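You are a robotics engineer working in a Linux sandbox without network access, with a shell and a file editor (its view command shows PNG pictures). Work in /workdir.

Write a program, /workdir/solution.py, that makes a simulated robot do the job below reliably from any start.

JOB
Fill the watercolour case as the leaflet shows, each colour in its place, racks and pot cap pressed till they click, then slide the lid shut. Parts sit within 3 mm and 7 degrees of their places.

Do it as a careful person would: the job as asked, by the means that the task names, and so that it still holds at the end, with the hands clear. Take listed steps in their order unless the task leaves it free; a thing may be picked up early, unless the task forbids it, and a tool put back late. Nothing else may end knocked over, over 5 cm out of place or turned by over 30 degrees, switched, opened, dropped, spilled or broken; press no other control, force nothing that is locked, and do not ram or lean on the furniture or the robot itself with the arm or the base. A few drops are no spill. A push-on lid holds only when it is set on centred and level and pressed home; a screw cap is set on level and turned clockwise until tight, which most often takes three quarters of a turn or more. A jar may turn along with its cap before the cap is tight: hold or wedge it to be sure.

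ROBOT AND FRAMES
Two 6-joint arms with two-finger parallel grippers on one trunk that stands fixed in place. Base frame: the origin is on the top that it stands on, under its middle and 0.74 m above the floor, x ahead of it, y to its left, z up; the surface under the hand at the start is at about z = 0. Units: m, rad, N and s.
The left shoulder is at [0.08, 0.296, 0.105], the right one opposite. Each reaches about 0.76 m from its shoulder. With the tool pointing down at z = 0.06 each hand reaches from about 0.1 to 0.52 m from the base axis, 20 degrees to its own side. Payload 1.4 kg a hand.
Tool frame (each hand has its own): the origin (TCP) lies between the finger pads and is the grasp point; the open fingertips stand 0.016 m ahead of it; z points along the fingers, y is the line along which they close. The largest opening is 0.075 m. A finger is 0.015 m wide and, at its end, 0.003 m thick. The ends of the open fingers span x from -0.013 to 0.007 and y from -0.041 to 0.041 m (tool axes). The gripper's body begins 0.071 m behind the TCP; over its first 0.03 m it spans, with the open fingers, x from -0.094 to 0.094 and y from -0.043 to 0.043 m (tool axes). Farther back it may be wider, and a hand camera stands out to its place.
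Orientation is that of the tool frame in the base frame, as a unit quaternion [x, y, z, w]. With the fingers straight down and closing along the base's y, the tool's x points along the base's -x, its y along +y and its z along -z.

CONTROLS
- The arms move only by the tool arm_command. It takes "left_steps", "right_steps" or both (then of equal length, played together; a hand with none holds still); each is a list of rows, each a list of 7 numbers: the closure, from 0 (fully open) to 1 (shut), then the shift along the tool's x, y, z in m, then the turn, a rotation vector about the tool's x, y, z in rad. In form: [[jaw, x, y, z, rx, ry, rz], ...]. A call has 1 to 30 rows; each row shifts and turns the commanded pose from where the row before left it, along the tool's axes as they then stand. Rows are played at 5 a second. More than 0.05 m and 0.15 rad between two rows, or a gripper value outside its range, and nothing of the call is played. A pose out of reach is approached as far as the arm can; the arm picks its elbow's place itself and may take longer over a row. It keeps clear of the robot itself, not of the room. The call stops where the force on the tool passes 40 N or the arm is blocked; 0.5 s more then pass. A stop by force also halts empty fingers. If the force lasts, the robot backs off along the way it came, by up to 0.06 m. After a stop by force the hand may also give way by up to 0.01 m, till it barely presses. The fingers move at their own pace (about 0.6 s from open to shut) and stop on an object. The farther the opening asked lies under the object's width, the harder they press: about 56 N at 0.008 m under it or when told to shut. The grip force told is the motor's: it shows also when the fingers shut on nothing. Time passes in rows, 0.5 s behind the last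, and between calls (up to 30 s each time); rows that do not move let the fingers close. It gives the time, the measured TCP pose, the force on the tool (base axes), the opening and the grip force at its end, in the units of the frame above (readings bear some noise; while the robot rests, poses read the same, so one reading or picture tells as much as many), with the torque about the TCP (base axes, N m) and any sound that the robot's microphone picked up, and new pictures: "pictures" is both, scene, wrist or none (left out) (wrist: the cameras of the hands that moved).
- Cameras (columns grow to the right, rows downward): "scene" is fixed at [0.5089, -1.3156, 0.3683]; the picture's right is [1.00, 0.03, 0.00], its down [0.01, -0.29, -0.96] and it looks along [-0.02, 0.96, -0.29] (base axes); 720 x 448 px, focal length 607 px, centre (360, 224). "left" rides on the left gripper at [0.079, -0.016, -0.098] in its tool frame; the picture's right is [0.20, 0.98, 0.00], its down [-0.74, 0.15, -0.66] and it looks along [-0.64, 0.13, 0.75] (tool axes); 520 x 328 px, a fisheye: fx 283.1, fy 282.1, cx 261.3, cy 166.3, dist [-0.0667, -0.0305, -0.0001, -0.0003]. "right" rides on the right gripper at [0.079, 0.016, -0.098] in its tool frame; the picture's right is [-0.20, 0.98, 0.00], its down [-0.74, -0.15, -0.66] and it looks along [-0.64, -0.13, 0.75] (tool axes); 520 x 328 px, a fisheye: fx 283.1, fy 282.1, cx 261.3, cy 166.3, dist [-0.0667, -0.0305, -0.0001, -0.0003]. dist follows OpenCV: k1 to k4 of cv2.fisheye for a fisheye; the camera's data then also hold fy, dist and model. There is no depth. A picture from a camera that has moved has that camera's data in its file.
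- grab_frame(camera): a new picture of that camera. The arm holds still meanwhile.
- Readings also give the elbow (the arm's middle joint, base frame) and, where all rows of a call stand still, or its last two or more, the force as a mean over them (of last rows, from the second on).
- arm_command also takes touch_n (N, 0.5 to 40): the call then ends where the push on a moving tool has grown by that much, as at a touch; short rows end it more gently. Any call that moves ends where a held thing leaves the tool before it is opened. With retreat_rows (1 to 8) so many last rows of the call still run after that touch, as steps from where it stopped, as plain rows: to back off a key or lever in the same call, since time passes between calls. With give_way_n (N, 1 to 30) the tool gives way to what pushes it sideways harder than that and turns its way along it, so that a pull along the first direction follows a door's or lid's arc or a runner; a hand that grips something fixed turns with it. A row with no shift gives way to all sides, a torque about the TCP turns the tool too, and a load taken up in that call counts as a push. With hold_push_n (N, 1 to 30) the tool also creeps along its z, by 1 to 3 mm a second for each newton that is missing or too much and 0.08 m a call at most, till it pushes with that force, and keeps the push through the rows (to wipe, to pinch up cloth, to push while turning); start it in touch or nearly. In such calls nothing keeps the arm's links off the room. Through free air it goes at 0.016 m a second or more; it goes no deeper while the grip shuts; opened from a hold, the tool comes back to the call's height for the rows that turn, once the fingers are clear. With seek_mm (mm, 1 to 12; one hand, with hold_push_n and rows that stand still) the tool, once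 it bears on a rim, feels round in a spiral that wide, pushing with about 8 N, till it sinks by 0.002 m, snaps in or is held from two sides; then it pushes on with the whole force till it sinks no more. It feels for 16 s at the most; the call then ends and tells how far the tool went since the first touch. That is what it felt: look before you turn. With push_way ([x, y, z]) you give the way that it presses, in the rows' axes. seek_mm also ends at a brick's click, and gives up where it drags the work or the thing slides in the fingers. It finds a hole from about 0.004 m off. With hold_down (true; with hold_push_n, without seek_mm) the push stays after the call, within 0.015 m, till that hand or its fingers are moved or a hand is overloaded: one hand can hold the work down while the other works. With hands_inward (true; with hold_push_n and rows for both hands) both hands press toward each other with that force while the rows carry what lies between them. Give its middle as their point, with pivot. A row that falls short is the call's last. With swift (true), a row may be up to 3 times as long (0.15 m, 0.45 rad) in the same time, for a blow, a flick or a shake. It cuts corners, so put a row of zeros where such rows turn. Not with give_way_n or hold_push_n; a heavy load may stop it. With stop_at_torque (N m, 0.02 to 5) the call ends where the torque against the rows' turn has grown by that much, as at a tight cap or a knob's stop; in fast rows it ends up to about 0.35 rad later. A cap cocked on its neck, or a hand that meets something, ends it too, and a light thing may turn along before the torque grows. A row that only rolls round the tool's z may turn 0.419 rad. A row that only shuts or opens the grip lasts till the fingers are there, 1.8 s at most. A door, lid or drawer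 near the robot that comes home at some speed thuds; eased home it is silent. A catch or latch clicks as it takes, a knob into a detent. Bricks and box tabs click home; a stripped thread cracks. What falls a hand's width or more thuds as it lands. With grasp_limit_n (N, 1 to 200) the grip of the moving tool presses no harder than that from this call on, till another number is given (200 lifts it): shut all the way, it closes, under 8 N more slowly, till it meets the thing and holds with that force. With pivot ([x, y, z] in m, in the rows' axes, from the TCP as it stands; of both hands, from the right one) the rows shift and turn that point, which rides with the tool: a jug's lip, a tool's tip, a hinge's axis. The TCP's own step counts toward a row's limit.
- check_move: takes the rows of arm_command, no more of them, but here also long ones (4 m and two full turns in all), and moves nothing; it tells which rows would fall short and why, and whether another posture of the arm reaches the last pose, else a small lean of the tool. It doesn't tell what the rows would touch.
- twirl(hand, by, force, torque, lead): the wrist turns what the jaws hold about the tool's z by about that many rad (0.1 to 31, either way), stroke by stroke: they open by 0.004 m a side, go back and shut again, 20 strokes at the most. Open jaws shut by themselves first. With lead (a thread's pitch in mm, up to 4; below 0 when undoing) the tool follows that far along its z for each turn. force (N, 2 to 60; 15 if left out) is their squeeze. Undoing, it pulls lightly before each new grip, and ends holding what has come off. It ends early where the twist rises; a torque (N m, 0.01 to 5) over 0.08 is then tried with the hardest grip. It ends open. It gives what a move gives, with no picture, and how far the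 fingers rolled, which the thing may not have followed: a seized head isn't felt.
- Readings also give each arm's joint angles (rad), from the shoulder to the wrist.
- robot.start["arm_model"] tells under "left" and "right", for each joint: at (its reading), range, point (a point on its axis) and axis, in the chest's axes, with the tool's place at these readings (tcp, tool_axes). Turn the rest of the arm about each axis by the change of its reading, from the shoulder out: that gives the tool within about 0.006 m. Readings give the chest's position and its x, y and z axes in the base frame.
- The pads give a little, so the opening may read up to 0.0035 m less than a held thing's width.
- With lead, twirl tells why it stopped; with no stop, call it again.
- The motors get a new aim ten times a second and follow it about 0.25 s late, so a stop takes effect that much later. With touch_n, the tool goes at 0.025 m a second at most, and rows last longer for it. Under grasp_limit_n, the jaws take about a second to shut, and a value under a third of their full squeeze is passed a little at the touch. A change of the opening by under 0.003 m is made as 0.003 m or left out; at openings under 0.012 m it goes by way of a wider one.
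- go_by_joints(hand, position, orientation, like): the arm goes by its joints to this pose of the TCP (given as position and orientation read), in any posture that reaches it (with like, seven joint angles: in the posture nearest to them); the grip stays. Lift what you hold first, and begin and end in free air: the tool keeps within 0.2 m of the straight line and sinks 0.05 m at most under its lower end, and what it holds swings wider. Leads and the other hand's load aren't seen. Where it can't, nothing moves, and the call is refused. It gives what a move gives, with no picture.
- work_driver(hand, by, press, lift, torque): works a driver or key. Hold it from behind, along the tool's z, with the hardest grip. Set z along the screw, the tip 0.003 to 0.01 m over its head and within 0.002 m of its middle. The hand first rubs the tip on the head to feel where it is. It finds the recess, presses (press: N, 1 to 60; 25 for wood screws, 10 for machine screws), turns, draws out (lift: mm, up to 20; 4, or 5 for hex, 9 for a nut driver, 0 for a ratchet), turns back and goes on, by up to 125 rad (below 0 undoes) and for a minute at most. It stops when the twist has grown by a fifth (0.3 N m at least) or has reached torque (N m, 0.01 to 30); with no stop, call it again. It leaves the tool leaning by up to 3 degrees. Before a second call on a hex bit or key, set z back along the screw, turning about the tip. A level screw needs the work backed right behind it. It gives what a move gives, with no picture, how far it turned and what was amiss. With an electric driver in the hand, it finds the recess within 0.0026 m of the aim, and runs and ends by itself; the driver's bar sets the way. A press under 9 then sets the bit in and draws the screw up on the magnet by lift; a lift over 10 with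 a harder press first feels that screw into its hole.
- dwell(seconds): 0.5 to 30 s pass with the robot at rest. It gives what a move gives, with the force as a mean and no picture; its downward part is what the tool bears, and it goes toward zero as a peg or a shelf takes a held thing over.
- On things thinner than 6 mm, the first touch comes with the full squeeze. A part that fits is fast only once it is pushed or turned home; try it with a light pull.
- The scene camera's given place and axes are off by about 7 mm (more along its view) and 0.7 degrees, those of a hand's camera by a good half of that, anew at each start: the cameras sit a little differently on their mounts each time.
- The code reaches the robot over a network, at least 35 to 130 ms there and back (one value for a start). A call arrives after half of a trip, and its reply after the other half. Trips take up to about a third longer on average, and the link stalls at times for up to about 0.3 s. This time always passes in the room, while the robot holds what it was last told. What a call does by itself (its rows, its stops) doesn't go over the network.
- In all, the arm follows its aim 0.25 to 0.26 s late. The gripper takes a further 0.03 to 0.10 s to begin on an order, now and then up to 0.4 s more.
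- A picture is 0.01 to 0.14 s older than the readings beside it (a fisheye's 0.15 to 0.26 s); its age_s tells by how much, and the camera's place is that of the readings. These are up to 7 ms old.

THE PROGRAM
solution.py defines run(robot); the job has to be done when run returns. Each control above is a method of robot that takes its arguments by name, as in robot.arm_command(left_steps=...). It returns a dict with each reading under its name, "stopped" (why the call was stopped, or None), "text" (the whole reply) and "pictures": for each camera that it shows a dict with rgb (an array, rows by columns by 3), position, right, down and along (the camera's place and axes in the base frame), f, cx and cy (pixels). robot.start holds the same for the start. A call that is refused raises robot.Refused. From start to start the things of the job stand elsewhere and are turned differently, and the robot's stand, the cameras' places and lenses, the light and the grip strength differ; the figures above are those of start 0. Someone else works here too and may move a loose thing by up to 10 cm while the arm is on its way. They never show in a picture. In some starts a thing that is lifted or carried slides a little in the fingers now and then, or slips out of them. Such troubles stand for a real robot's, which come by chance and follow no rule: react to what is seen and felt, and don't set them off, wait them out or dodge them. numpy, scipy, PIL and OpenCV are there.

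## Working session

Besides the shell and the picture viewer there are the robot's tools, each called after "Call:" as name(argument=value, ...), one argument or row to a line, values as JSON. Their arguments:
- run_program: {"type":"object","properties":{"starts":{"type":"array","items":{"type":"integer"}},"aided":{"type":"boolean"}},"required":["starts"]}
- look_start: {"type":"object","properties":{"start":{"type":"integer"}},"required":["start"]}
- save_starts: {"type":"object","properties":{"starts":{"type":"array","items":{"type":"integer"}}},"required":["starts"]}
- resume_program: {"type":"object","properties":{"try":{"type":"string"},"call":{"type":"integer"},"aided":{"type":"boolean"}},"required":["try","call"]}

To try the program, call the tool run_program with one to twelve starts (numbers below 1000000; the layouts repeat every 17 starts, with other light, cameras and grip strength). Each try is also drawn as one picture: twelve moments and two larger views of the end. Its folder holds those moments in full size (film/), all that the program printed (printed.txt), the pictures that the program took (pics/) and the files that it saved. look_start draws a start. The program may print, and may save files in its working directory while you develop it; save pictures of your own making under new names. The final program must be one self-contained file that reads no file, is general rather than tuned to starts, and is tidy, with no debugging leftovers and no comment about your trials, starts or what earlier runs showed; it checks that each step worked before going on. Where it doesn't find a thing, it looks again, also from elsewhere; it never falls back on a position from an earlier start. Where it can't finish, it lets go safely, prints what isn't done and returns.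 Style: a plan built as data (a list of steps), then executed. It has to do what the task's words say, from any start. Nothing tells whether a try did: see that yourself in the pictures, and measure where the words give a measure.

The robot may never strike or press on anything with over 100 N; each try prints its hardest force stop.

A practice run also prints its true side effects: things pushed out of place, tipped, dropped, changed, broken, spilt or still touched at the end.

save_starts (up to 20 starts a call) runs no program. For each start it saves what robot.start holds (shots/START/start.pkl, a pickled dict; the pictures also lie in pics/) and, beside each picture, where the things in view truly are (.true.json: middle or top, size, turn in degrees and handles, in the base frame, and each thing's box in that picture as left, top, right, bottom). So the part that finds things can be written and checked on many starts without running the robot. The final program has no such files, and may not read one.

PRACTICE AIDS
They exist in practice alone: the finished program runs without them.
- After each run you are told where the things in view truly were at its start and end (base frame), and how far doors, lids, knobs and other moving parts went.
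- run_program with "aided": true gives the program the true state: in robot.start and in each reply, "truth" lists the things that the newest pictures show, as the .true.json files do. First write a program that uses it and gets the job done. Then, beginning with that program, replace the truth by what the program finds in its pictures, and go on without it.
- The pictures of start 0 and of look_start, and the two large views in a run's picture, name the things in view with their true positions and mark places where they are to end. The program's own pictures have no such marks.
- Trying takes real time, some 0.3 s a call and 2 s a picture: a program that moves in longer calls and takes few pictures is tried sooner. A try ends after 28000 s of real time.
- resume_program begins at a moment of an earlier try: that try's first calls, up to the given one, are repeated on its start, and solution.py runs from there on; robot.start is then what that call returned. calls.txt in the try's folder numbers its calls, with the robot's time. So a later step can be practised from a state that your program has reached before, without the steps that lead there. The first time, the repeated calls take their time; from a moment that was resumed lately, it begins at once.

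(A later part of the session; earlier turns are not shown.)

```bash
cd /workdir && cat src/l_worker.py src/m_plan.py
```

```text
# ---------------------------------------------------------------- the steps of the job

NUDGE_HEIGHT = 0.030
AWKWARD = 2.5       # a part that costs more to take is dragged nearer first


@dataclass
class Step:
    name: str
    action: object          # the Worker's method that does the step
    kind: Kind = None
    way: object = None      # the Worker's method that leads the part in
    seat: tuple = None      # in the case, in mm
    rim: float = 0.0        # how far over the seat the edge lies that the part has to pass, in mm
    colour: str = None
    click: tuple = None     # where on the part to press it home, in mm

    @property
    def T(self):
        return pose(MM * np.array(self.seat))


def entries(step):
    """The ways to lead a rack or pan into its seat with one corner first, each as poses in the case, and their worth.

    The tilted part comes down beside its place till it touches, sweeps level till its low corner
    meets the seat's corner, and sinks. The last pose is the one that the corner then has.
    """
    half, dip = step.kind.half, min(step.rim + 0.3, 3.8)
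    ways, worths = [], []
    for x, y, offset in zip(*combinations((1, -1), (1, -1), (-4.5, -2))):
        corner, side = half * (x, y, 0), unit(np.array([x, y, 0]))
        drop = 0.54 * MM * dip * np.cross(UP, corner / half ** 2)
        stations = ((offset, 22, 1), (offset, 4, 1), (offset, -dip - 2, 1), (2, -dip - 2, 1), (5, -dip - 3.5, 1),
                    (4, -dip - 5, 1), (1, -dip - 4.5, 0), (0, -dip, 1))
        ways.append([step.T @ pose(corner + MM * (a * side + (step.rim + z) * UP)) @ rot(lean * drop) @ pose(-corner)
                     for a, z, lean in stations])
        worths.append(-0.0008 * offset)
    return np.array(ways), np.array(worths)


class Worker(Handler):
    def __init__(self, robot):
        super().__init__(robot)
        self.done = {}      # by the name of each step that is done, the part that it seated

    def look_over(self, step):
        self.survey()

    def part_for(self, step):
        """The loose part that a step needs; a pan whose paint doesn't show will do till that is seen."""
        for last_look in (False, True):
            parts = [part for part in self.room.parts if part.kind is step.kind and part.seat is None and part.colour in (step.colour, None)]
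            if parts:
                return min(parts, key=lambda part: (part.colour != step.colour, norm(part.middle - self.room.case.middle)))
            if last_look:
                raise Trouble(f"the {step.name} was not found")
            self.search()

    def install(self, step):
        """Bring a part to its seat, or within easy reach if it has none, by way of drags and regrasps where needed."""
        room = self.room
        for _ in range(12):
            part, seat, fitters = self.part_for(step), None, self.hands
            if step.seat is None and remoteness(room, self.hands, part.kind, part.T) < 0.7:
                return part
            if step.seat is not None and part.colour == step.colour:
                fitters = [self.make_room()] if part.kind is LID_KIND else fitters
                seat = room.case.T @ step.T
            move = first_move(room, self.hands, part, seat, fitters)
            if (move is None or move.cost > AWKWARD) and self.bring_nearer(part):
                continue
            if move is None:
                raise Trouble(f"the {step.name} is out of reach")
            note("==", step.name, move.arm.name, move.last, "cost %.1f r %.2f" % (move.cost, norm(part.middle - move.arm.root * (1, 1, 0))),
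                 "tilt %.0f>%.0f" % (tilt_of(move.start @ move.grasp.T @ DOWN) / DEG, tilt_of(move.end @ move.grasp.shut @ DOWN) / DEG),
                 "w %.0f c %.1f" % (move.grasp.width / MM, move.grasp.cost))
            self.take(part, move)
            if move.last:
                return self.insert(part, move, step)
            self.put(part, move)
        raise Trouble(f"the {step.name} could not be brought near")

    def insert(self, part, move, step):
        arm, room = move.arm, self.room
        equal = inv(room.case.T @ step.T) @ move.end
        step.way(self, arm, step, equal, self.go(arm, hover(move.end @ inv(arm.hold))))
        view = self.draw_back(arm)
        if part.kind is LID_KIND:
            return part
        case = self.spot_case(view)
        part.T = case @ step.T @ equal
        found = close_fit(view, part.kind, part.kind.upper_wire, part.T, np.diag([0.002, 0.002, 0.001, 0.05, 0.05, 0.05]) ** 2, (6, 4, 2.5))
        note("SEATED", step.name, "%.2f" % found.score, between(np.eye(4), inv(case @ step.T) @ found.T @ inv(equal)), truth(part.kind.name, np.array(step.seat) + part.kind.middle / MM))
        if step.click:
            self.press(arm, apply(case @ step.T, MM * np.array(step.click)))
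            note("PRESSED", truth(part.kind.name, np.array(step.seat) + part.kind.middle / MM))
        part.seat = step.T @ equal
        return part

    def tilt_in(self, arm, step, equal, view):
        """Lead a rack or pan into its seat with one corner first."""
        room, part = self.room, arm.held
        for _ in range(4):
            self.spot_held(arm, view)
            case = self.spot_case(view)
            ways, worths = entries(step)
            ways = case @ ways @ equal @ inv(arm.hold)
            load = np.c_[apply(arm.hold, part.kind.rim), np.zeros(len(part.kind.rim))]
            boxes = [box for box in room.boxes([part]) if (box[0][2, 3] + MM * box[2][2]) > MM * (step.seat[2] + step.rim + 1.5)]
            q = inverse(arm.root, ways)
            gaps = [room.clearance(arm, q[:, [0, 1, 2, -1]], arm.gap, None, boxes).min(1) + 0.002,
                    room.low_gap(placed(ways[:, :3], load), boxes).min(1) - 0.0015]
            gaps = np.where(arm.slack(q).min(1) > 0, np.min(gaps, 0), -1)
            best = (np.minimum(gaps, 0.004) + 0.1 * gaps + worths).argmax()
            note("ways", best, "%.1f" % (gaps[best] / MM))
            way = ways[best, :-1]
            arm.glide(*way[:2], still=0)
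            arm.glide(way[2], pace=0.006)
            arm.glide(*shift(z=between(way[2], arm.tool)[2] + 0.0003) @ way[3:5], pace=0.005)
            arm.glide(*way[5:], pace=0.008, still=2)
            view = room.look(arm)
            self.spot_held(arm, view)
            off = between(np.eye(4), inv(self.spot_case(view) @ step.T) @ view.tool @ arm.hold @ inv(equal))
            note("OFF", off, arm.force)
            if norm(off[:2]) < 0.0025 and off[2] < MM * max(step.rim - 2, 2):
                return self.let_go(arm, arm.grasp.width + 0.011)
            view = self.draw_back(arm)
        raise Trouble(f"the {step.name} would not go in")

    def nudge_in(self, arm, step, equal, view):
        """Set a round part down a little beside its seat, where it tips in, and sweep it home with one finger."""
        room, opening = self.room, arm.grasp.width + 0.008
        self.spot_held(arm, view)
        case = self.spot_case(view)
        tool = case @ step.T @ equal @ arm.grasp.shut
        bottom = tool @ arm.hold
        lowest = np.r_[bottom[:2, 3], apply(bottom, step.kind.rim)[:, 2].min()]
        down = pose(apply(case @ step.T, MM * step.rim * UP) - lowest) @ tool
        level_with = shift(z=apply(case, NUDGE_HEIGHT * UP)[2] - apply(down, TIP)[:, 2].min()) @ down
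        sweeps = np.array([[pose(a * sign * tool[:3, 1]) @ T for a, T in ((-0.003, down), (-0.003, level_with), (0.0085, level_with))]
                           for sign in (1, -1)])
        boxes = room.boxes([arm.held] + [part for part in room.parts if part.kind is POT_KIND and step.kind is CAP_KIND])
        gaps = room.clearance(arm, inverse(arm.root, sweeps), opening, None, boxes).min(1)
        note("sweeps", gaps / MM)
        down, start, end = sweeps[gaps.argmax()]
        arm.glide(hover(down, 0.025), shift(z=0.008) @ down, shift(z=-0.003) @ down, pace=0.008, still=2)
        note("down", between(down, arm.tool), truth(step.kind.name, np.array(step.seat) + step.kind.middle / MM))
        self.let_go(arm, opening)
        note("open", truth(step.kind.name, np.array(step.seat) + step.kind.middle / MM))
        arm.glide(start, end, shift(z=0.003) @ level_with, pace=0.005)

    def lay_in(self, arm, step, equal, view):
        """Lower the brush past the end wall, line it up over its forks and let it drop in."""
        forks = MM * np.array([[-69, 0, 0], [68, 0, 0]])
        self.spot_held(arm, view)
        seat = self.spot_case(view) @ step.T

        def tools(*stations):
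            return [seat @ shift(MM * x, 0, MM * z) @ equal @ inv(arm.hold) for x, z in stations]

        arm.glide(*tools((6, 33), (6, 15)), still=2)
        for attempt in range(8):
            seat = self.spot_case(self.room.look(arm)) @ step.T
            arm.glide(*tools((3, 12), (0, 6), (-2, 1)), pace=0.006, still=2)
            off = apply(inv(seat) @ arm.tool @ arm.hold @ inv(equal), forks) - forks
            note("lay", off.ravel() / MM, truth("brush", step.seat), arm.force)
            if np.abs(off[:, 1]).max() < 0.0015 + 0.0002 * attempt:
                break
            arm.glide(shift(z=0.01) @ arm.tool, still=2)
        else:
            raise Trouble("the brush would not line up with its forks")
        arm.glide(*tools((-9, 1)), pace=0.006)
        self.let_go(arm, arm.grasp.width + 0.008)

    def press(self, arm, point):
        """Press on a point with the shut fingers till it clicks."""
        arm.grip(0)
        touch = pose(point - apply(arm.tool, fingertip(arm.tool))) @ arm.tool
        arm.glide(hover(touch, 0.012), shift(z=-0.001) @ touch)
        for force in (6, 12, 17, 22, 28):
            arm.push(-force * UP, pace=0.01, still=2)
            note("press", force, between(touch, arm.tool), arm.force, arm.reply.get("heard"))
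            if clicked := "snap" in (arm.reply.get("heard") or ""):
                break
        arm.glide(hover(touch), still=2)
        if not clicked:
            raise Trouble("there was no click")

    def make_room(self):
        """Drag the case to where the lid can be slid in; gives the arm to slide it with."""
        def best_arm(place):
            return min(self.hands, key=lambda arm: entry_costs(arm, place))

        self.move_case(lambda places: np.min([entry_costs(arm, places) for arm in self.hands], 0),
                       lambda place: lid_fits(self.room, best_arm(place), place))
        return best_arm(self.room.case.T)

    def thread_in(self, arm, step, equal, view):
        """Feel one corner of the lid into its groove, swing the other in after it, and slide the lid half way."""
        self.spot_held(arm, view)
        case, hold = self.spot_case(view), arm.hold @ inv(equal)

        def lead(*stations, forces=(NO_FORCE,), **options):
            """Lead the lid through stations with forces in the case's axes; gives where its corner is, as lid_at counts."""
            arm.glide(*(case @ lid_at(*station) @ inv(hold) for station in stations), point=apply(hold, LID_CORNER),
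                      forces=forces @ case[:3, :3].T, **options)
            corner = apply(inv(case) @ arm.tool @ hold, LID_CORNER) / MM - GROOVE[0] * UP
            note("lead", np.array(stations[-1][:3]), corner, truth("lid"), arm.force)
            return corner

        on_walls = lead((116, LID[1], 20, 0, 0, -2), (116, LID[1], 2, 0, 0, -2), forces=(NO_FORCE, -UP), pace=0.008, still=2)
        case = case @ shift(z=MM * (on_walls[2] + GROOVE[0] - CASE_HEIGHT))
        lead((116, LID[1], 18))
        for _ in range(4):
            lead((140, 56, 18, 8, 1))
            beside, bias = np.array([117, 60, 4.5, 8, 0.5]), np.zeros(5)
            for _ in range(4):
                miss = beside[:3] - lead(beside + bias + (4, -6, 6, 0, 0), beside + bias, pace=0.006)
                if np.abs(miss).max() < 1.2:
                    break
                bias[:3] += miss
            lead(bias + (117, 65, 4.5, 8, 0.5), forces=(NO_FORCE, (0, 1.5, 0)), pace=0.003)
            lead(bias + (117, 66, -2, 8, 0.5), forces=((0, 1.5, 0), (0, 1.5, -1.2)), pace=0.001)
            lead(bias + (117, 69, 0, 3, 0.5), forces=((0, 1.5, -1),), pace=0.002)
            lead(bias + (114, 69, 0, 0, 0.3), forces=((0, 1, -0.5),), pace=0.001)
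            x, y, z = lead(bias + (104, 69, 0, -1, 0.3), forces=((0, 1, -0.5),), pace=0.001)
            if x < 112 and abs(z) < 3:
                break
            lead((140, y - 2, z + 1), pace=0.005)
        else:
            raise Trouble("the lid would not enter its grooves")
        arm.held.seat = lid_at(x) @ equal
        stations = [(ahead, y - 1, z + 0.5) for ahead in range(80, -41, -20)]
        able = arm.slack(inverse(arm.root, np.array([hover(case @ lid_at(*station) @ inv(hold)) for station in stations]))) > 0.03
        x, _, _ = lead(*stations[:max(1, np.cumprod(able).sum())], pace=0.01)
        arm.held.seat = lid_at(x) @ equal
        self.let_go(arm, arm.grasp.opening)

    def shut(self, step):
        """Slide the lid along its grooves till a picture shows it home."""
        room = self.room
        lid = next(part for part in room.parts if part.kind is LID_KIND)
        room.put_case(room.case.T)
        for _ in range(5):
            view = room.look(self.busy)
            case = self.spot_case(view)
            lid.T = case @ lid.seat
            seen = inv(case) @ self.spot(lid, view)
            short = seen[0, 3] - LID_SHUT[0, 3]
            note("LID", between(LID_SHUT, seen), truth("lid"))
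            lid.seat = shift(short) @ LID_SHUT @ rot_z(np.round(yaw_of(seen) / np.pi) * np.pi)
            if short < 0.0015:
                return lid
            path = shift(-np.linspace(0, short + 0.008, 3 + int(short / 0.012))) @ lid.seat
            end = inv(room.case.T) @ self.slide(lid, room.case.T @ path, -1.5 * case[:3, 0])
            lid.seat[0, 3] = max(end[0, 3], LID_SHUT[0, 3])
            room.put_case(room.case.T)
            self.busy.glide(hover(self.busy.tool, 0.015), hover(self.busy.tool), still=2)
        raise Trouble("the lid would not shut")

    def tidy(self, step):
        """Drag a board that has been moved back to where it stood."""
        for board, home in zip(self.room.boards, self.homes):
            def astray(poses):
                return 60 * norm(poses[..., :3, 3] - home[:3, 3]) + 6 * np.abs(wrap(yaw_of(poses) - yaw_of(home)))

            while astray(board.T) > 2:
                drag = best_drag(self.room, self.hands, board, astray)
                if drag is None or board.drags > 9:
                    raise Trouble("a board could not be put back")
                self.drag(drag)

    def rest(self, step):
        for arm in sorted(self.hands, key=lambda arm: arm is not self.busy):
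            self.room.travel(arm, self.room.parked(arm))


# ---------------------------------------------------------------- the job, in the leaflet's order

PLAN = [
    Step("look over the bench", Worker.look_over),
    *(Step(f"{row} rack", Worker.install, RACK_KIND, Worker.tilt_in, (*seat, 11), 2, click=(CELL_PITCH / 2, 0, RACK[2]))
      for row, seat in zip(("warm", "cool"), RACK_SEATS)),
    *(Step(f"{colour} pan", Worker.install, PAN_KIND, Worker.tilt_in,
           (RACK_SEATS[k // 5][0] + CELL_PITCH * (k % 5 - 2), RACK_SEATS[k // 5][1], 14), 7, colour)
      for k, colour in enumerate(PAINTS)),
    *(Step(f"{which} well", Worker.install, WELL_KIND, Worker.nudge_in, (*seat, 12.4), 6)
      for which, seat in zip(("inner", "outer"), WELL_SEATS)),
    Step("pot", Worker.install, POT_KIND, Worker.nudge_in, (*POT_SEAT, 12.4), 6),
    Step("pot cap", Worker.install, CAP_KIND, Worker.nudge_in, (*POT_SEAT, 29.4), 7, click=(0, 0, CAP[1])),
    Step("brush", Worker.install, BRUSH_KIND, Worker.lay_in, (-41.3, 0, 31), 4),
    Step("fetch the lid", Worker.install, LID_KIND),
    Step("put the boards back", Worker.tidy),
    Step("lid", Worker.install, LID_KIND, Worker.thread_in, (CASE_LENGTH + LID[0], 0, CASE_HEIGHT)),
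    Step("shut the lid", Worker.shut),
    Step("take the hands away", Worker.rest),
]
TRIES = 7


def work(worker):
    """Do the first step that isn't done, over and over, till none is left or one has failed too often."""
    failures, troubled = Counter(), False
    while (steps := [step for step in PLAN if step.name not in worker.done]) and failures[steps[0].name] < TRIES:
        step = steps[0]
        try:
            if troubled:
                worker.recover()
            note("STEP", step.name, None if troubled else checkpoint(worker, "s%d" % PLAN.index(step)))
            worker.done[step.name], troubled = step.action(worker, step), False
        except (Trouble, worker.robot.Refused) as trouble:
            print(f"{step.name}: {trouble}")
            note("TROUBLE", step.name, trouble, checkpoint(worker, "t%d" % sum(failures.values())))
            failures[step.name] += 1
            troubled = True
    return steps


def run(robot):
    worker = Worker(robot)
    left = work(worker)
    print("Not done: " + ", ".join(step.name for step in left) if left else "The case is filled and shut.")
```

```bash
cd /workdir && cat src/h_survey.py src/i_find.py src/e_calibration.py; cat ed.py vw.py dl.py t38.py
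```

```text
# ---------------------------------------------------------------- looking over the bench

VIEWPOINTS = np.array([posture(*place) + (yaw * DEG, 0, 0, 0, 0, roll * DEG)
                       for place in ((0.16, 0.16, 5), (0.28, 0.17, 8), (0.40, 0.17, 12), (0.48, 0.17, 27), (0.55, 0.15, 38))
                       for yaw in range(-140, 141, 10) for roll in (0, 80, -80)])


def scan(room, arm, points, least, gaps=None):
    """Take pictures until one more would show fewer than least points that need it."""
    choices = VIEWPOINTS + room.random.uniform(-1, 1, VIEWPOINTS.shape) * (0.08, 0, 0, 0, 0, 0.15)
    choices = choices[room.clearance(arm, choices, FULL_GAP, arm.load) > HEADROOM]
    shown = []
    for arm.probe.T in forward(arm.root, choices) @ arm.mount:
        rays = arm.probe.eye - points
        shown.append(arm.probe.sees(arm.probe.project(points)) * ramp(norm(rays), 0.46, 0.38) * ramp(unit(rays)[:, 2], 0.55, 0.68))
    need, shown, chosen, views = np.ones(len(points)), np.array(shown), [], []
    while np.minimum(shown, need).sum(1).max() >= least:
        best = np.minimum(shown, need).sum(1).argmax()
        chosen.append(best)
        need, shown[best] = np.maximum(need - 0.75 * shown[best], 0), 0
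    while chosen:
        chosen.sort(key=lambda k: np.abs((choices[k] - arm.q) * (2, 1, 1, 1, 1, 0.7)).max())
        arm.opening = gaps[len(views) % len(gaps)] if gaps else arm.opening
        try:
            way = room.route(arm, choices[chosen.pop(0)])
        except Trouble:
            continue
        arm.follow(way, still=2)
        views.append(room.look(arm))
    return views


def bench_points(room):
    """Points all over the part of the table where things may lie."""
    x, y = combinations(np.arange(-0.54, 0.05, 0.03), np.arange(-0.51, 0.52, 0.03))
    points = apply(room.bench, np.c_[x, y, 0.01 + 0 * x])[(x < 0) | (np.abs(y) > 0.22)]
    reach = np.min([norm(points[:, :2] - arm.root[:2]) for arm in room.arms], 0)
    return points[(reach > 0.06) & (reach < 0.8) & (norm(points[:, :2]) > 0.07)]


def showing(views, point, least=0.0):
    """The views that show a point, the best first."""
    return sorted((view for view in views if worth(view, point) > least), key=lambda view: -worth(view, point))


def calibrate(room, views):
    """Work out the arms' errors and where the boards, the case and the leaflet stand."""
    calibration = Calibration(room.arms)
    room.boards = [calibration.add(Part(BOARD_KIND, room.bench @ place), (0.04, 0.04, 0.1)) for place in BOARD_PLACES]

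    def refine(landmarks, *passes):
        for coarse in passes:
            for view in views:
                view.arm.locate(view)
                for landmark in landmarks:
                    calibration.sight(view, landmark, coarse)
            calibration.solve(5)
        for view in views:
            view.arm.locate(view)
            view.arm.mask(view)

    for arm in room.arms:
        own = [view for view in views if view.arm is arm]
        if own:
            arm.gain = grey_gain(np.vstack([view.rgb for view in own]), np.vstack([~view.blocked for view in own]))
        for view in own[:6]:
            arm.locate(view)
            calibration.sight(view, None)
            calibration.solve(1)
    refine([])
    refine(room.boards, True, True)
    T = find_box(views, room.bench, CASE_KIND, room.bench @ shift(-0.25), 0.25, 90)
    if T is None:
        raise Trouble("the case was not found")
    room.case = calibration.add(Part(CASE_KIND, T), (0.02, 0.02, 0.1))
    refine(room.boards + [room.case], True, True)
    room.case.T = calibration.guesses[-1] = open_end(room.case.T, views)
    refine(room.boards + [room.case], False, False)
    T = find_leaflet(views, room.bench)
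    if T is not None:
        room.leaflet, room.leaflet_doubt = T, (0.005, 0.005)


def open_end(T, views):
    """Of a pose of the case and the same turned end for end, the one that fits the pictures."""
    def agreement(T):
        fits = [fit(view, case_wire, T, (0.003,) * 3 + (0.01,) * 3) for view in showing(views, T[:3, 3])[:5]]
        return sum(found.score * found.count for found in fits)
    return max(T, T @ rot_z(np.pi), key=agreement)


def relocate(room, thing, views):
    """The pose of the case or of a board that may have been moved."""
    kind = thing.kind
    T = find_box(views, room.bench, kind, thing.T, *(0.2, 90) if kind is CASE_KIND else (0.1, 25))
    if T is None:
        raise Trouble(f"the {kind.name} was not found")
    for wire, doubt, reaches in ((kind.outline, 0.01, (24, 14, 8, 5)), (kind.wire, 0.003, (6, 4, 2.5))):
        for view in showing(views, T[:3, 3])[:4][::-1]:
            found = fit(view, wire, T, (doubt, doubt, 0.002, 0.01, 0.01, 6 * doubt), reaches)
            note("relocate %.2f n %d" % (found.score, found.count), between(T, found.T))
            if found.score > 0.4:
                T = level(found.T)
        if kind is CASE_KIND and wire is kind.outline:
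            T = open_end(T, views)
    return T


# ---------------------------------------------------------------- finding the parts

VIEW_NOISE = np.diag([0.001, 0.001, 0.0004, 0.004, 0.004, 0.01]) ** 2
PLAN_HEIGHTS = MM * np.array([11, 15.5, 22, 30])


def top_tone(view, kind, T):
    """The tone of the middle of a part's upper face, on the scale of the ground round it; None if hidden."""
    top = np.abs(T[2, :3]) > 0.7
    spots = np.c_[(*combinations(*([np.sign(T[2, k])] if top[k] else np.linspace(-0.55, 0.55, 5) for k in range(3))),)]
    middle = kind.middle - (0.02, 0, 0) * np.array(kind is BRUSH_KIND)
    face = view.project(apply(T, middle + spots * kind.half))
    ground = view.project(apply(T, middle) * (1, 1, 0) + ring(38, 0, ANY)[:, :3])
    face, ground = (sample(view.tone, pixels)[view.sees(pixels)] for pixels in (face, ground))
    return TABLE_TONE * np.median(face, 0) / np.median(ground.max(1)) if len(face) > 8 < len(ground) else None


def examine(kind, T, views, spread, reaches=(9, 6, 4, 2.5)):
    """A part as fitted near T in several views, scored by how well they bear it out."""
    doubt, scores, weights, tones = np.diag(np.square(spread)), [], [], []
    for view in views:
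        found = fit(view, kind.wire, T, doubt + VIEW_NOISE, reaches, paint_at(view, kind, T))
        share = found.count / len(kind.wire(apply(inv(T), view.eye), T[2, :3]))
        if share < 0.3:
            continue
        scores.append(found.score)
        weights.append(share ** 2 * (0.05 + worth(view, apply(T, kind.middle))))
        tones.append(top_tone(view, kind, found.T))
        if found.score > 0.3:
            T = nudge(T, doubt @ np.linalg.solve(doubt + VIEW_NOISE, between(T, found.T)))
            doubt = np.linalg.inv(np.linalg.inv(doubt) + np.linalg.solve(np.eye(6) + found.info @ VIEW_NOISE, found.info))
    tones = [tone for tone in tones if tone is not None]
    return Part(kind, T, np.dot(scores, weights) / (sum(weights) + 0.02), np.median(tones, 0) if tones else None)


def best_views(views, kind, T, count=3):
    corners = apply(T, np.vstack([kind.corners[:8], kind.middle]))
    worths = [worth(view, corners).mean() * view.sees(view.project(corners)).mean() ** 2 for view in views]
    return [views[k] for k in np.argsort(worths)[::-1][:count] if worths[k] > 0.15 * max(worths)]


def resting_part(room, kind, T, views):
    """The part that lies at about the level pose T, flat or leaning on an edge."""
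    guesses = [room.settled(kind, T, grow) for grow in (0.002, -0.002)]
    views, parts = best_views(views, kind, guesses[0]), []
    for guess in guesses[:1 + (norm(between(*guesses)[3:]) > 0.05)]:
        spread = (0.003, 0.003, 0.0003, 0.008, 0.008, min(0.1, 0.003 / kind.half.max()))
        if kind is LID_KIND or norm(between(T, guess)[3:]) > 0.03:
            spread = np.maximum(spread, (0, 0, 0.0015, 0.04, 0.04, 0))
        parts.append(examine(kind, guess, views, spread))
    return parts[-1] if parts[-1].score > parts[0].score + 0.04 else parts[0]


def merit(part):
    """A part's score, less for a wrong colour; this also names the paint of a pan."""
    if part.kind is LID_KIND:
        return part.score
    if part.tone is None:
        return part.score - 0.15
    tones = {None: TOP_TONES.get(part.kind.name)}
    if part.kind is PAN_KIND:
        tones = PAINTS if part.T[2, 2] > 0.7 else WHITE
    part.colour = min(tones, key=lambda name: unlike(part.tone, tones[name]))
    return part.score - 0.02 * max(0, unlike(part.tone, tones[part.colour]) - 4)


def candidates(room, views, kind, rest, plan_at):
    """Level poses at which a part may lie one way up, the likeliest first."""
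    if kind is BRUSH_KIND:
        return [T @ rot_z(end) @ shift(-MM * (BRUSH_BUTT + BRUSH_NECK) / 2) @ rest
                for T in red_streaks(views, room.bench) for end in HALF_TURN]
    wire = kind.wire(apply(inv(rest), 9 * UP), rest[2, :3])
    wire = np.c_[apply(rest, wire[:, :3]), wire[:, 3:6] @ rest[:3, :3].T]
    plan = plan_at(PLAN_HEIGHTS[np.abs(PLAN_HEIGHTS - np.median(wire[:, 2]) - MM * kind.propped).argmin()])
    standing = abs(rest[2, 2]) > 0.9
    return [level(T) @ rot_z(end) @ rest for T in plan.peaks(wire, 0 if kind.round and standing else np.pi)
            for end in HALF_TURN[:2 - standing]]


def find_parts(room, views, points):
    """Add to the room's parts those missing ones that the views show among the points."""
    hulls = [apply(room.case.T, CASE_KIND.corners), apply(room.leaflet, MM * leaflet_corners())]
    views = [view.without(hulls) for view in views]
    plan_at = cache(lambda height: Mosaic(views, room.ground, points[:, :2].min(0), points[:, :2].max(0), height))

    def vacant(part):
        return not any(part.overlaps(other) or part.colour and part.colour == other.colour
                       for other in room.parts if other.kind is not LID_KIND)

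    for kind in KINDS:
        def missing():
            return kind.count - sum(part.kind is kind for part in room.parts)

        found = []
        for rest in kind.rests if missing() else ():
            places = [T for T in candidates(room, views, kind, rest, plan_at) if vacant(Part(kind, T))]
            found += [resting_part(room, kind, T, views) for T in places[:2 * missing() + 8]]
            for part in sorted(found, key=merit, reverse=True):
                least = 0.62 if part.T[2, 2] < 0.7 else 0.5 if rest is kind.rests[-1] else 0.57
                if missing() and merit(part) > least and vacant(part):
                    room.parts.append(part)
            if not missing():
                break


# ---------------------------------------------------------------- calibration

JOINT_NOISE = 0.001 * np.array([2, 2, 2, 3, 3, 3])
FIT_NOISE = np.diag([0.0003] * 3 + [0.0015] * 3) ** 2


def both_parts(turn):
    """A turn applied to the shift and to the rotation of a nudge."""
    return np.kron(np.eye(2), turn[:3, :3])


class Calibration:
    """Least squares for the arms' errors and the places of landmarks, which stand level, from fits in many pictures."""

    def __init__(self, arms):
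        self.arms, self.landmarks, self.guesses, self.sightings = arms, [], [], {}
        self.doubt = np.tile(ERROR_DOUBT, len(arms))
        self.covariance = np.diag(self.doubt ** 2)

    def add(self, landmark, doubt):
        self.landmarks.append(landmark)
        self.guesses.append(landmark.T)
        self.doubt = np.r_[self.doubt, doubt]
        self.covariance = block_diag(self.covariance, np.diag(np.square(doubt)))
        return landmark

    def model(self, view, landmark):
        """Where a landmark (None: the tool) should be, how the unknowns nudge it in the picture, and the noise."""
        T = view.tool if landmark is None else landmark.T
        J, noise = np.zeros((6, len(self.doubt))), FIT_NOISE
        own = J[:, len(ERROR_DOUBT) * self.arms.index(view.arm):]
        camera = pose(view.eye, view.tool[:3, :3])
        own[:, MOUNT] = -np.c_[np.vstack([camera[:3, :3], np.zeros((3, 3))]), twists([camera] * 3, range(3), T[:3, 3])]
        if landmark is not None:
            joints = jacobian(view.arm.root, view.motor, T[:3, 3])
            own[:, OFFSETS], own[:, SAG] = -joints, -joints[:, 1:4] * levers(view.motor)
            first = len(ERROR_DOUBT) * len(self.arms) + 3 * self.landmarks.index(landmark)
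            J[:, first:first + 3] = np.eye(6)[:, [0, 1, 5]]
            noise = noise + (joints * JOINT_NOISE ** 2) @ joints.T
        return T, J, noise

    def sight(self, view, landmark, coarse=False):
        """Fit a landmark (None: the fingers) in a picture, as far from its place as the doubt allows."""
        T, J, noise = self.model(view, landmark)
        spread = J @ self.covariance @ J.T + noise
        pixels = view.focal[0] * np.sqrt(np.trace(spread[:3, :3])) / norm(T[:3, 3] - view.eye)
        reaches = [r for r in (40, 24, 14, 8) if r < 3 * pixels] + [5, 3, 2]
        if landmark is None:
            found = fit(view, lambda eye, up: finger_wire(view.gap, eye), T, 4 * spread, reaches, blocked=view.off_lens)
        elif coarse:
            found = fit(view, landmark.kind.outline, T, 4 * spread, reaches[:-1])
        else:
            found = fit(view, landmark.kind.wire, T, 4 * spread, reaches)
        self.sightings.pop((view, landmark), None)
        if found.count >= 25 and found.score > 0.4:
            turn = both_parts(view.T)
            self.sightings[view, landmark] = inv(view.T) @ found.T, turn.T @ found.info @ turn * (0.01 if coarse else 0.1)
        return found

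    def solve(self, rounds=4):
        for _ in range(rounds):
            moved = [between(guess, landmark.T)[[0, 1, 5]] for guess, landmark in zip(self.guesses, self.landmarks)]
            H = np.diag(self.doubt ** -2)
            g = -H @ np.concatenate([arm.errors for arm in self.arms] + moved)
            self.misfits = {}
            for (view, landmark), (seen, info) in self.sightings.items():
                view.arm.locate(view)
                T, J, noise = self.model(view, landmark)
                turn = both_parts(view.T)
                info = turn @ info @ turn.T
                weight, miss = np.linalg.solve(np.eye(6) + info @ noise, info), between(T, view.T @ seen)
                doubt = J @ self.covariance @ J.T
                misfit = self.misfits[view, landmark] = miss @ np.linalg.solve(np.eye(6) + weight @ doubt, weight) @ miss
                weight /= 1 + (misfit / 20) ** 2
                H, g = H + J.T @ weight @ J, g + J.T @ weight @ miss
            self.covariance = np.linalg.inv(H)
            steps = np.split(self.covariance @ g, np.cumsum([len(ERROR_DOUBT)] * len(self.arms) + [3] * len(self.landmarks)))
            for arm, step in zip(self.arms, steps):
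                arm.errors = arm.errors + step
            for landmark, step in zip(self.landmarks, steps[len(self.arms):]):
                landmark.T = nudge(landmark.T, np.r_[step[:2], 0, 0, 0, step[2]])
def sub(path, old, new, count=1):
    path='src/'+path+'.py' if '.' not in path else path
    s=open(path).read(); assert old in s, (path, old); open(path,'w').write(s.replace(old,new,count))
def cut(path, a, b, new):
    path='src/'+path+'.py' if '.' not in path else path
    s=open(path).read(); i=s.index(a); j=s.index(b,i) if b else len(s); open(path,'w').write(s[:i]+new+s[j:])
# vw.py RUN [-s scale] [-c cols] [-z half] [-n] calls... : logged views with overlays -> pics/a.png
from dbg import *
KN={k.name:k for k in KINDS}
def rundir(r): return r if '/' in str(r) else sorted(glob.glob('/workdir/runs/%s*'%r))[0]
def views_of(r):
    L=pickle.load(open(rundir(r)+'/log.pkl','rb'));out={}
    for e in L['views']:
        v=View(dict(rgb=e['rgb'] if e['rgb'].ndim==3 else cv2.imdecode(e['rgb'],1),f=e['focal'][0],fy=e['focal'][1],cx=e['centre'][0],cy=e['centre'][1],dist=e['dist'],position=e['T'][:3,3],right=e['T'][:3,0],down=e['T'][:3,1],along=e['T'][:3,2]))
        v.balance(e['gain']);v.blocked=np.unpackbits(e['blocked'])[:v.blocked.size].reshape(v.blocked.shape)>0;v.tool,v.gap,v.e=e['tool'],e['gap'],e;out[e['call']]=v
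    return out,L['log']
def crop(im,v,p,half,sc):
    u,r=(v.project(p)*sc).astype(int);h=int(half*sc);u=np.clip(u,h,im.shape[1]-h);r=np.clip(r,min(h,im.shape[0]//2),im.shape[0]-min(h,im.shape[0]//2))
    return im[max(r-h,0):r+h,u-h:u+h]
if __name__=='__main__':
    import argparse
    ap=argparse.ArgumentParser();ap.add_argument('run');ap.add_argument('calls',nargs='*',type=int);ap.add_argument('-s',type=float,default=1);ap.add_argument('-c',type=int,default=2);ap.add_argument('-z',type=int,default=0);ap.add_argument('-n',action='store_true')
    a=ap.parse_intermixed_args();V,_=views_of(a.run);print(list(V));ims=[]
    for c in a.calls or V:
        v=V[c];im=canvas(v,a.s,.8)
        if not a.n:
            for k,T,col in v.e['parts']:
                if k!=v.e['held'] or norm(T[:3,3]-(v.tool@v.e['hold'])[:3,3])>.2: overlay(im,v,KN[k].wire,T,a.s)
            if v.e['held']: overlay(im,v,KN[v.e['held']].wire,v.tool@v.e['hold'],a.s,(255,0,255))
            overlay(im,v,case_wire,v.e['case'],a.s,(0,255,255))
        if a.z: im=crop(im,v,apply(v.tool,(0,0,.016)),a.z,a.s).copy()
        cv2.putText(im,str(c),(4,16),0,.55,(0,255,255),2);ims.append(im)
    sheet(ims,a.c)
# load a checkpoint offline
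from vw import *
import lib,types
def loadck(run,name):
    class U(pickle.Unpickler):
        def persistent_load(s,n): return None if n=='SPY' else getattr(lib,n)
    return U(open(rundir(run)+'/ck_%s.pkl'%name,'rb')).load()[1]
def mm(x): return '[%.1f %.1f %.1f | %.1f %.1f %.1f]'%(*(x[:3]/MM),*(x[3:]/DEG))
lib.note=lambda *a:print(*[mm(x) if isinstance(x,np.ndarray) and x.shape==(6,) else x for x in a])
import pickle,sys,glob,numpy as np
from lib import *
np.set_printoptions(precision=1,suppress=True)
L=pickle.load(open(glob.glob('runs/%s*/log.pkl'%sys.argv[1])[0],'rb'))['log']
names=sys.argv[2].split(',')
lo=int(sys.argv[3]) if len(sys.argv)>3 else 0
hi=int(sys.argv[4]) if len(sys.argv)>4 else 99999
C=None
for c,n,k,r in L:
    T=r.get('truth')
    if not T: continue
    for t in T:
        if t['name']=='watercolour case': C=flat(*t['centre'][:2],t['yaw']*DEG); cs=t
    if C is None or c<lo or c>hi: continue
    out=[]
    for t in T:
        if any(x in t['name'] for x in names):
            out.append('%s %s y%.1f t%s'%(t['name'],apply(inv(C),np.array(t['centre']))/MM,wrap(t['yaw']-cs['yaw'],180),t['tilt']))
    print(c,'case',np.array(cs['centre'])/MM,cs['yaw'],cs['tilt'],'|',' | '.join(out))
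```

```bash
cd /workdir && cat > x20.py <<'EOF'
RESUME = None
def experiment(w):
    global QUIET
    QUIET = True
    left = work(w)
    print("LEFT", [s.name for s in left][:3], "calls", SPY.count, "clock", w.busy.reply.get("clock"), "real %.0f" % (_time.time() - T0))
EOF
./build.sh dev.py x20.py
```

```text
(no output)
```

Call:
run_program(
  starts=[9,0],
  aided=true,
)

```text
start 9: the program ran to its end; ended at 1380 s after 717 calls; force stops 0; side effects: none; picture: runs/049_start9/film.png
truly, at the start (base frame, m): watercolour case middle [0.352, 0.247, 0.026], turned 31.0 degrees; paint pan middle [0.197, 0.564, 0.012], turned -104.0 degrees; paint pan middle [0.349, 0.553, 0.013], turned 13.0 degrees; paint pan middle [0.203, 0.408, 0.013], turned 91.0 degrees; paint pan middle [0.376, 0.617, 0.013], turned -70.0 degrees; paint pan middle [0.272, 0.468, 0.013], turned -49.0 degrees; paint pan middle [0.508, 0.417, 0.013], turned -50.0 degrees; paint pan middle [0.204, 0.655, 0.013], turned -19.0 degrees; paint pan middle [0.453, 0.657, 0.013], turned -177.0 degrees; paint pan middle [0.132, 0.432, 0.007], turned -85.0 degrees; paint pan middle [0.407, 0.492, 0.013], turned -74.0 degrees; mixing well middle [0.254, -0.013, 0.015], turned 78.0 degrees; mixing well middle [0.117, -0.051, 0.009], turned 151.0 degrees; rinsing pot middle [0.131, -0.177, 0.012], turned 52.0 degrees; travel brush middle [0.307, -0.071, 0.018], turned -90.0 degrees; sliding lid middle [0.433, -0.031, 0.025], turned 89.0 degrees
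truly, at the end (base frame, m): watercolour case middle [0.352, 0.248, 0.026], turned 31.0 degrees; paint pan middle [0.272, 0.468, 0.013], turned -49.0 degrees; paint pan middle [0.508, 0.417, 0.013], turned -50.0 degrees; paint pan middle [0.204, 0.655, 0.013], turned -19.0 degrees; paint pan middle [0.453, 0.657, 0.013], turned -177.0 degrees; paint pan middle [0.132, 0.432, 0.007], turned -85.0 degrees; paint pan middle [0.407, 0.492, 0.013], turned -74.0 degrees; mixing well middle [0.254, -0.013, 0.015], turned 78.0 degrees; mixing well middle [0.117, -0.051, 0.009], turned 151.0 degrees; rinsing pot middle [0.131, -0.177, 0.012], turned 52.0 degrees; travel brush middle [0.307, -0.071, 0.018], turned -90.0 degrees; sliding lid middle [0.433, -0.031, 0.025], turned 89.0 degrees; pan rack middle [0.33, 0.204, 0.015], turned 31.0 degrees; pot cap middle [0.26, -0.124, 0.011], turned -168.0 degrees; parts board middle [0.355, 0.53, 0.003], turned -90.0 degrees; leaflet middle [0.635, 0.23, 0.133], turned -90.0 degrees
warm rack: the warm rack would not go in
warm rack: the warm rack would not go in
cool rack: the cool rack would not go in
yellow pan: the yellow pan would not go in
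pink pan: the hand did not get to the pan
pink pan: the pan was not gripped
pink pan: the hand did not get to the pan
purple pan: the hand did not get to the pan
purple pan: the hand did not get to the pan
purple pan: the hand did not get to the pan
purple pan: the hand did not get to the pan
purple pan: the hand did not get to the pan
purple pan: the hand did not get to the pan
purple pan: the hand did not get to the pan
LEFT ['purple pan', 'blue pan', 'teal pan'] calls 717 clock 1380.0 real 888

start 0: the program ran to its end; ended at 736 s after 441 calls; force stops 0; side effects: paints rack0 is still touched; picture: runs/049_start0/film.png
truly, at the start (base frame, m): watercolour case middle [0.394, -0.317, 0.026], turned 71.0 degrees; paint pan middle [0.171, -0.229, 0.013], turned 55.0 degrees; paint pan middle [0.207, -0.104, 0.013], turned -45.0 degrees; paint pan middle [0.194, -0.061, 0.013], turned 137.0 degrees; paint pan middle [0.209, -0.199, 0.013], turned -113.0 degrees; paint pan middle [0.206, 0.014, 0.013], turned 133.0 degrees; paint pan middle [0.161, -0.294, 0.007], turned -25.0 degrees; paint pan middle [0.255, 0.076, 0.013], turned 75.0 degrees; paint pan middle [0.109, -0.178, 0.013], turned -159.0 degrees; paint pan middle [0.156, -0.003, 0.013], turned -171.0 degrees; mixing well middle [0.504, -0.503, 0.015], turned -45.0 degrees; mixing well middle [0.708, -0.622, 0.015], turned 32.0 degrees; rinsing pot middle [0.52, -0.76, 0.012], turned -139.0 degrees; travel brush middle [0.621, -0.54, 0.018], turned -45.0 degrees; sliding lid middle [0.698, -0.462, 0.025], turned -45.0 degrees; pan rack middle [0.308, -0.004, 0.011], turned -45.0 degrees
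truly, at the end (base frame, m): watercolour case middle [0.402, -0.308, 0.026], turned 71.0 degrees; paint pan middle [0.171, -0.229, 0.013], turned 55.0 degrees; paint pan middle [0.207, -0.104, 0.013], turned -45.0 degrees; paint pan middle [0.051, -0.128, 0.012], turned -8.0 degrees; paint pan middle [0.194, -0.061, 0.013], turned 137.0 degrees; paint pan middle [0.209, -0.199, 0.013], turned -113.0 degrees; paint pan middle [0.206, 0.014, 0.013], turned 133.0 degrees; paint pan middle [0.161, -0.294, 0.007], turned -25.0 degrees; paint pan middle [0.255, 0.076, 0.013], turned 75.0 degrees; paint pan middle [0.109, -0.178, 0.013], turned -159.0 degrees; paint pan middle [0.156, -0.003, 0.013], turned -171.0 degrees; mixing well middle [0.504, -0.503, 0.015], turned -45.0 degrees; mixing well middle [0.708, -0.622, 0.015], turned 32.0 degrees; rinsing pot middle [0.52, -0.76, 0.012], turned -139.0 degrees; travel brush middle [0.621, -0.54, 0.018], turned -45.0 degrees; sliding lid middle [0.698, -0.462, 0.025], turned -45.0 degrees
look over the bench: the left arm has no free way
look over the bench: the left arm has no free way
look over the bench: the left arm has no free way
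warm rack: the warm rack would not go in
warm rack: the warm rack would not go in
warm rack: the case is not where it was
cool rack: the cool rack would not go in
cool rack: the hand did not get to the rack
cool rack: the hand did not get to the rack
cool rack: the hand did not get to the rack
cool rack: the hand did not get to the rack
cool rack: the hand did not get to the rack
cool rack: the case is not where it was
LEFT ['cool rack', 'yellow pan', 'orange pan'] calls 441 clock 735.4 real 497
```

```bash
cd /workdir; cut -c1-170 runs/049_start9/notes.txt | head -120
```

```text
0 STEP look over the bench s0 0s
51 find_box case 0.89
51 STEP warm rack s1 66s
51 == warm rack left True cost 0.0 r 0.36 tilt 1>0 w 37 c 0.0
54 spot rack None ['0.95'] [0.2 -0.4 1.2 | -0.0 -0.3 0.1] tilt 0
55 feel: seen 1.5 felt [1.4 1.4] [1.3 0.1 6.4]
56 spot rack None ['0.90'] [-0.4 1.0 -0.3 | 0.1 0.0 -0.2] tilt 1
56 miss [2.1 -1.2 3.4 | 0.1 0.5 0.1]
57 miss [-0.3 -0.6 0.6 | 0.0 0.0 0.1]
58 gap 36.2 34.9 [-1.5 -0.1 -1.1]
61 held 0.81 n 199 [-0.9 0.2 -1.0 | -0.1 0.0 -0.2] gap 36.2
61 case 0.90 n 283 [-1.4 0.0 1.6 | 0.3 0.6 -0.1]
61 ways 2 2.6
66 held 0.79 n 197 [-0.0 -0.1 -0.0 | 0.2 -0.2 0.2] gap 36.2
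66 case 0.88 n 219 [-0.3 0.1 0.8 | 0.2 0.6 -0.1]
66 OFF [3.1 -4.0 1.2 | -1.0 -0.6 0.0] [4.  0.  4.1]
68 held 0.81 n 197 [0.1 -0.0 -0.0 | -0.0 0.1 -0.0] gap 36.2
68 case 0.86 n 310 [0.7 -0.0 1.7 | 0.4 0.4 0.0]
68 ways 2 2.5
73 held 0.80 n 198 [-0.2 0.1 0.1 | 0.2 -0.0 0.1] gap 36.2
73 case 0.88 n 216 [-0.6 -0.2 0.8 | 0.2 0.6 0.0]
73 OFF [3.3 -2.7 1.0 | -0.7 -0.6 -0.0] [3.3 0.7 4.2]
75 held 0.82 n 197 [0.2 -0.1 -0.2 | -0.1 0.4 0.1] gap 36.2
75 case 0.84 n 312 [0.4 0.2 1.4 | 0.4 0.6 0.0]
75 ways 2 2.5
80 held 0.81 n 198 [-0.2 0.1 0.2 | 0.2 -0.1 -0.0] gap 36.2
80 case 0.87 n 216 [-0.2 -0.2 0.9 | 0.3 0.5 -0.1]
80 OFF [3.2 -2.0 1.0 | -0.5 -0.5 0.3] [ 3.4 -1.   4.7]
82 held 0.81 n 199 [0.2 0.0 -0.2 | -0.2 0.3 -0.1] gap 36.2
82 case 0.88 n 289 [0.5 0.3 1.4 | 0.4 0.5 0.1]
82 ways 2 2.5
87 held 0.81 n 198 [-0.1 -0.1 0.1 | 0.3 -0.1 0.1] gap 36.2
87 case 0.87 n 219 [-0.5 -0.3 0.8 | 0.1 0.5 -0.0]
87 OFF [3.3 -2.4 1.1 | -0.7 -0.6 0.0] [ 3.7 -0.3  5.1]
89 TROUBLE warm rack the warm rack would not go in t0 117s
102 find_box case 0.65
102 relocate 0.68 n 112 [-5.4 4.8 1.3 | 0.7 0.0 -1.2]
102 relocate 0.57 n 91 [3.1 1.1 -1.2 | 0.0 0.0 -0.3]
102 relocate 0.81 n 102 [-1.7 -0.1 0.3 | -0.1 0.3 0.2]
102 relocate 0.76 n 103 [1.0 0.0 0.3 | -0.1 0.1 -0.1]
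102 relocate 0.70 n 512 [-0.6 0.2 1.0 | 0.3 0.6 0.1]
102 relocate 0.62 n 405 [-1.1 -0.2 0.8 | -0.2 0.1 -0.2]
102 relocate 0.66 n 458 [0.6 -0.2 0.4 | -0.0 0.2 0.3]
102 relocate 0.66 n 466 [0.9 0.7 0.7 | 0.2 0.3 -0.2]
102 search 6 views; found [] 18
104 held 0.79 n 197 [0.1 -0.1 -0.1 | -0.1 0.2 0.0] gap 36.2
106 put [-1.6 -5.3 6.7 | -0.5 0.4 0.0]
110 spot rack None ['0.95'] [0.0 0.2 7.3 | 0.8 0.1 0.0] tilt 1
110 STEP warm rack None
110 == warm rack left True cost 0.2 r 0.49 tilt 15>15 w 37 c 0.0
112 spot rack None ['0.91'] [1.2 0.6 2.1 | 0.3 -0.1 0.0] tilt 1
113 feel: seen 2.5 felt [2.6 2.9] [ 2.2 -0.8  7.3]
114 spot rack None ['0.81'] [-0.1 -2.0 -0.5 | 0.0 0.1 -0.1] tilt 1
114 miss [1.9 0.6 1.3 | 0.2 0.6 0.1]
115 miss [-0.5 -3.1 -1.4 | 0.4 -0.2 -0.3]
116 miss [1.6 1.1 1.2 | -0.1 0.2 0.1]
117 gap 36.2 34.7 [2.1 1.4 1.5]
120 held 0.80 n 192 [-0.2 0.0 0.6 | 0.0 -0.3 0.1] gap 36.2
120 case 0.88 n 334 [-1.0 -1.2 1.6 | 0.3 0.6 0.1]
120 ways 2 2.6
125 held 0.78 n 192 [-0.3 0.1 0.3 | 0.2 -0.2 0.0] gap 36.2
125 case 0.87 n 309 [0.1 0.2 1.0 | 0.3 0.5 -0.1]
125 OFF [2.9 -2.6 1.5 | -0.5 -0.5 -0.3] [ 0.9 -0.7  5.1]
127 held 0.80 n 193 [0.1 -0.0 -0.1 | -0.1 0.1 -0.0] gap 36.2
127 case 0.88 n 324 [1.2 0.1 1.8 | 0.3 0.4 -0.0]
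127 ways 2 2.5
132 held 0.78 n 193 [-0.2 -0.0 0.1 | 0.3 -0.6 0.0] gap 36.2
132 case 0.87 n 309 [-1.2 0.3 1.0 | 0.4 0.5 0.1]
132 OFF [3.1 -3.5 2.0 | -0.7 -1.0 -0.4] [2.  0.3 5.8]
134 held 0.78 n 193 [0.2 -0.0 -0.2 | -0.0 0.2 -0.0] gap 36.2
134 case 0.88 n 323 [1.3 -0.4 1.7 | 0.3 0.4 -0.1]
134 ways 2 2.5
139 held 0.81 n 193 [-0.2 0.0 0.2 | 0.1 -0.7 0.0] gap 36.2
139 case 0.87 n 306 [-1.4 0.2 0.6 | 0.4 0.6 0.0]
139 OFF [3.0 -4.0 2.0 | -0.8 -1.1 -0.4] [ 1.1 -0.1  5.8]
141 held 0.80 n 193 [0.1 0.0 -0.2 | -0.2 0.2 -0.0] gap 36.2
141 case 0.89 n 315 [1.3 0.0 1.7 | 0.4 0.3 -0.1]
141 ways 2 2.5
146 held 0.81 n 193 [-0.1 -0.0 0.1 | 0.2 -0.3 0.1] gap 36.2
146 case 0.87 n 300 [-1.3 0.3 0.8 | 0.4 0.5 0.1]
146 OFF [3.0 -2.5 1.6 | -0.3 -0.5 -0.5] [ 2.3 -0.7  5.3]
148 TROUBLE warm rack the warm rack would not go in t1 196s
163 find_box case 0.68
163 relocate 0.70 n 125 [-0.1 2.0 1.0 | 0.2 0.6 -1.4]
163 relocate 0.65 n 101 [0.3 -1.4 -1.1 | -0.1 0.1 0.5]
163 relocate 0.80 n 102 [-1.4 2.0 0.4 | -0.2 0.1 -0.6]
163 relocate 0.73 n 91 [-0.1 -2.4 1.3 | -0.1 0.2 -0.3]
163 relocate 0.60 n 524 [0.6 1.6 1.7 | 0.2 0.6 0.3]
163 relocate 0.74 n 483 [0.2 -1.3 -0.3 | -0.3 0.2 0.3]
163 relocate 0.67 n 450 [-1.0 2.0 0.4 | 0.1 0.2 -0.2]
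163 relocate 0.68 n 416 [-0.2 -1.6 1.6 | 0.2 0.2 -0.3]
163 search 7 views; found [] 18
165 held 0.77 n 193 [0.0 -0.1 -0.0 | -0.1 -0.0 0.0] gap 36.2
167 put [-1.0 0.3 4.7 | 0.1 0.1 -0.0]
171 spot rack None ['0.90'] [-1.4 -2.2 4.9 | -0.8 0.1 -0.1] tilt 1
171 STEP warm rack None
171 == warm rack left True cost 0.1 r 0.24 tilt 14>15 w 37 c 0.0
173 spot rack None ['0.94'] [-1.1 3.2 -0.2 | 0.2 0.1 -0.1] tilt 1
174 feel: seen 4.7 felt [5.7 5.7] [ 1.  -1.3  8.1]
175 spot rack None ['0.92'] [1.2 1.0 -0.5 | 0.0 -0.1 0.1] tilt 1
175 miss [0.9 -1.1 1.9 | 0.1 0.5 -0.1]
176 miss [0.5 -0.5 1.3 | 0.1 0.4 0.2]
177 miss [0.1 -0.2 0.6 | 0.1 0.3 0.2]
178 gap 36.2 34.9 [ 0.1 -0.2  0.6]
181 held 0.82 n 200 [-0.2 0.1 0.8 | 0.1 -0.3 -0.2] gap 36.2
181 case 0.89 n 242 [-2.7 1.1 0.8 | 0.3 0.9 -0.0]
181 ways 2 2.6
186 held 0.76 n 200 [-0.1 0.1 0.0 | 0.0 -0.8 0.1] gap 36.2
186 case 0.89 n 189 [1.5 -0.4 1.4 | 0.2 0.7 0.1]
186 OFF [-0.8 0.3 1.2 | 0.1 -0.3 -0.2] [5.1 0.1 4.4]
190 case 0.85 n 261 [-0.2 0.1 2.1 | -0.1 0.6 0.4]
190 SEATED warm rack 0.93 [-0.3 0.0 0.3 | 0.2 -0.1 -0.2] 
193 press 6 [-0.9 -1.2 -0.0 | 0.1 -0.2 -0.4] [-0.5  1.   6.4] None
194 press 12 [-0.6 -0.6 -1.3 | 0.2 -0.3 -0.3] [-0.7 -0.9 11.3] None
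195   >> heard: snap
195 press 17 [-0.1 -0.1 -3.2 | 0.3 -0.3 -0.3] [ 0.4 -0.2 17.3] snap
196 PRESSED 
196 STEP cool rack s2 255s
196 == cool rack left True cost 0.5 r 0.31 tilt 14>15 w 37 c 0.0
198 spot rack None ['0.93'] [-0.1 -1.6 0.8 | 0.1 0.2 0.0] tilt 1
```

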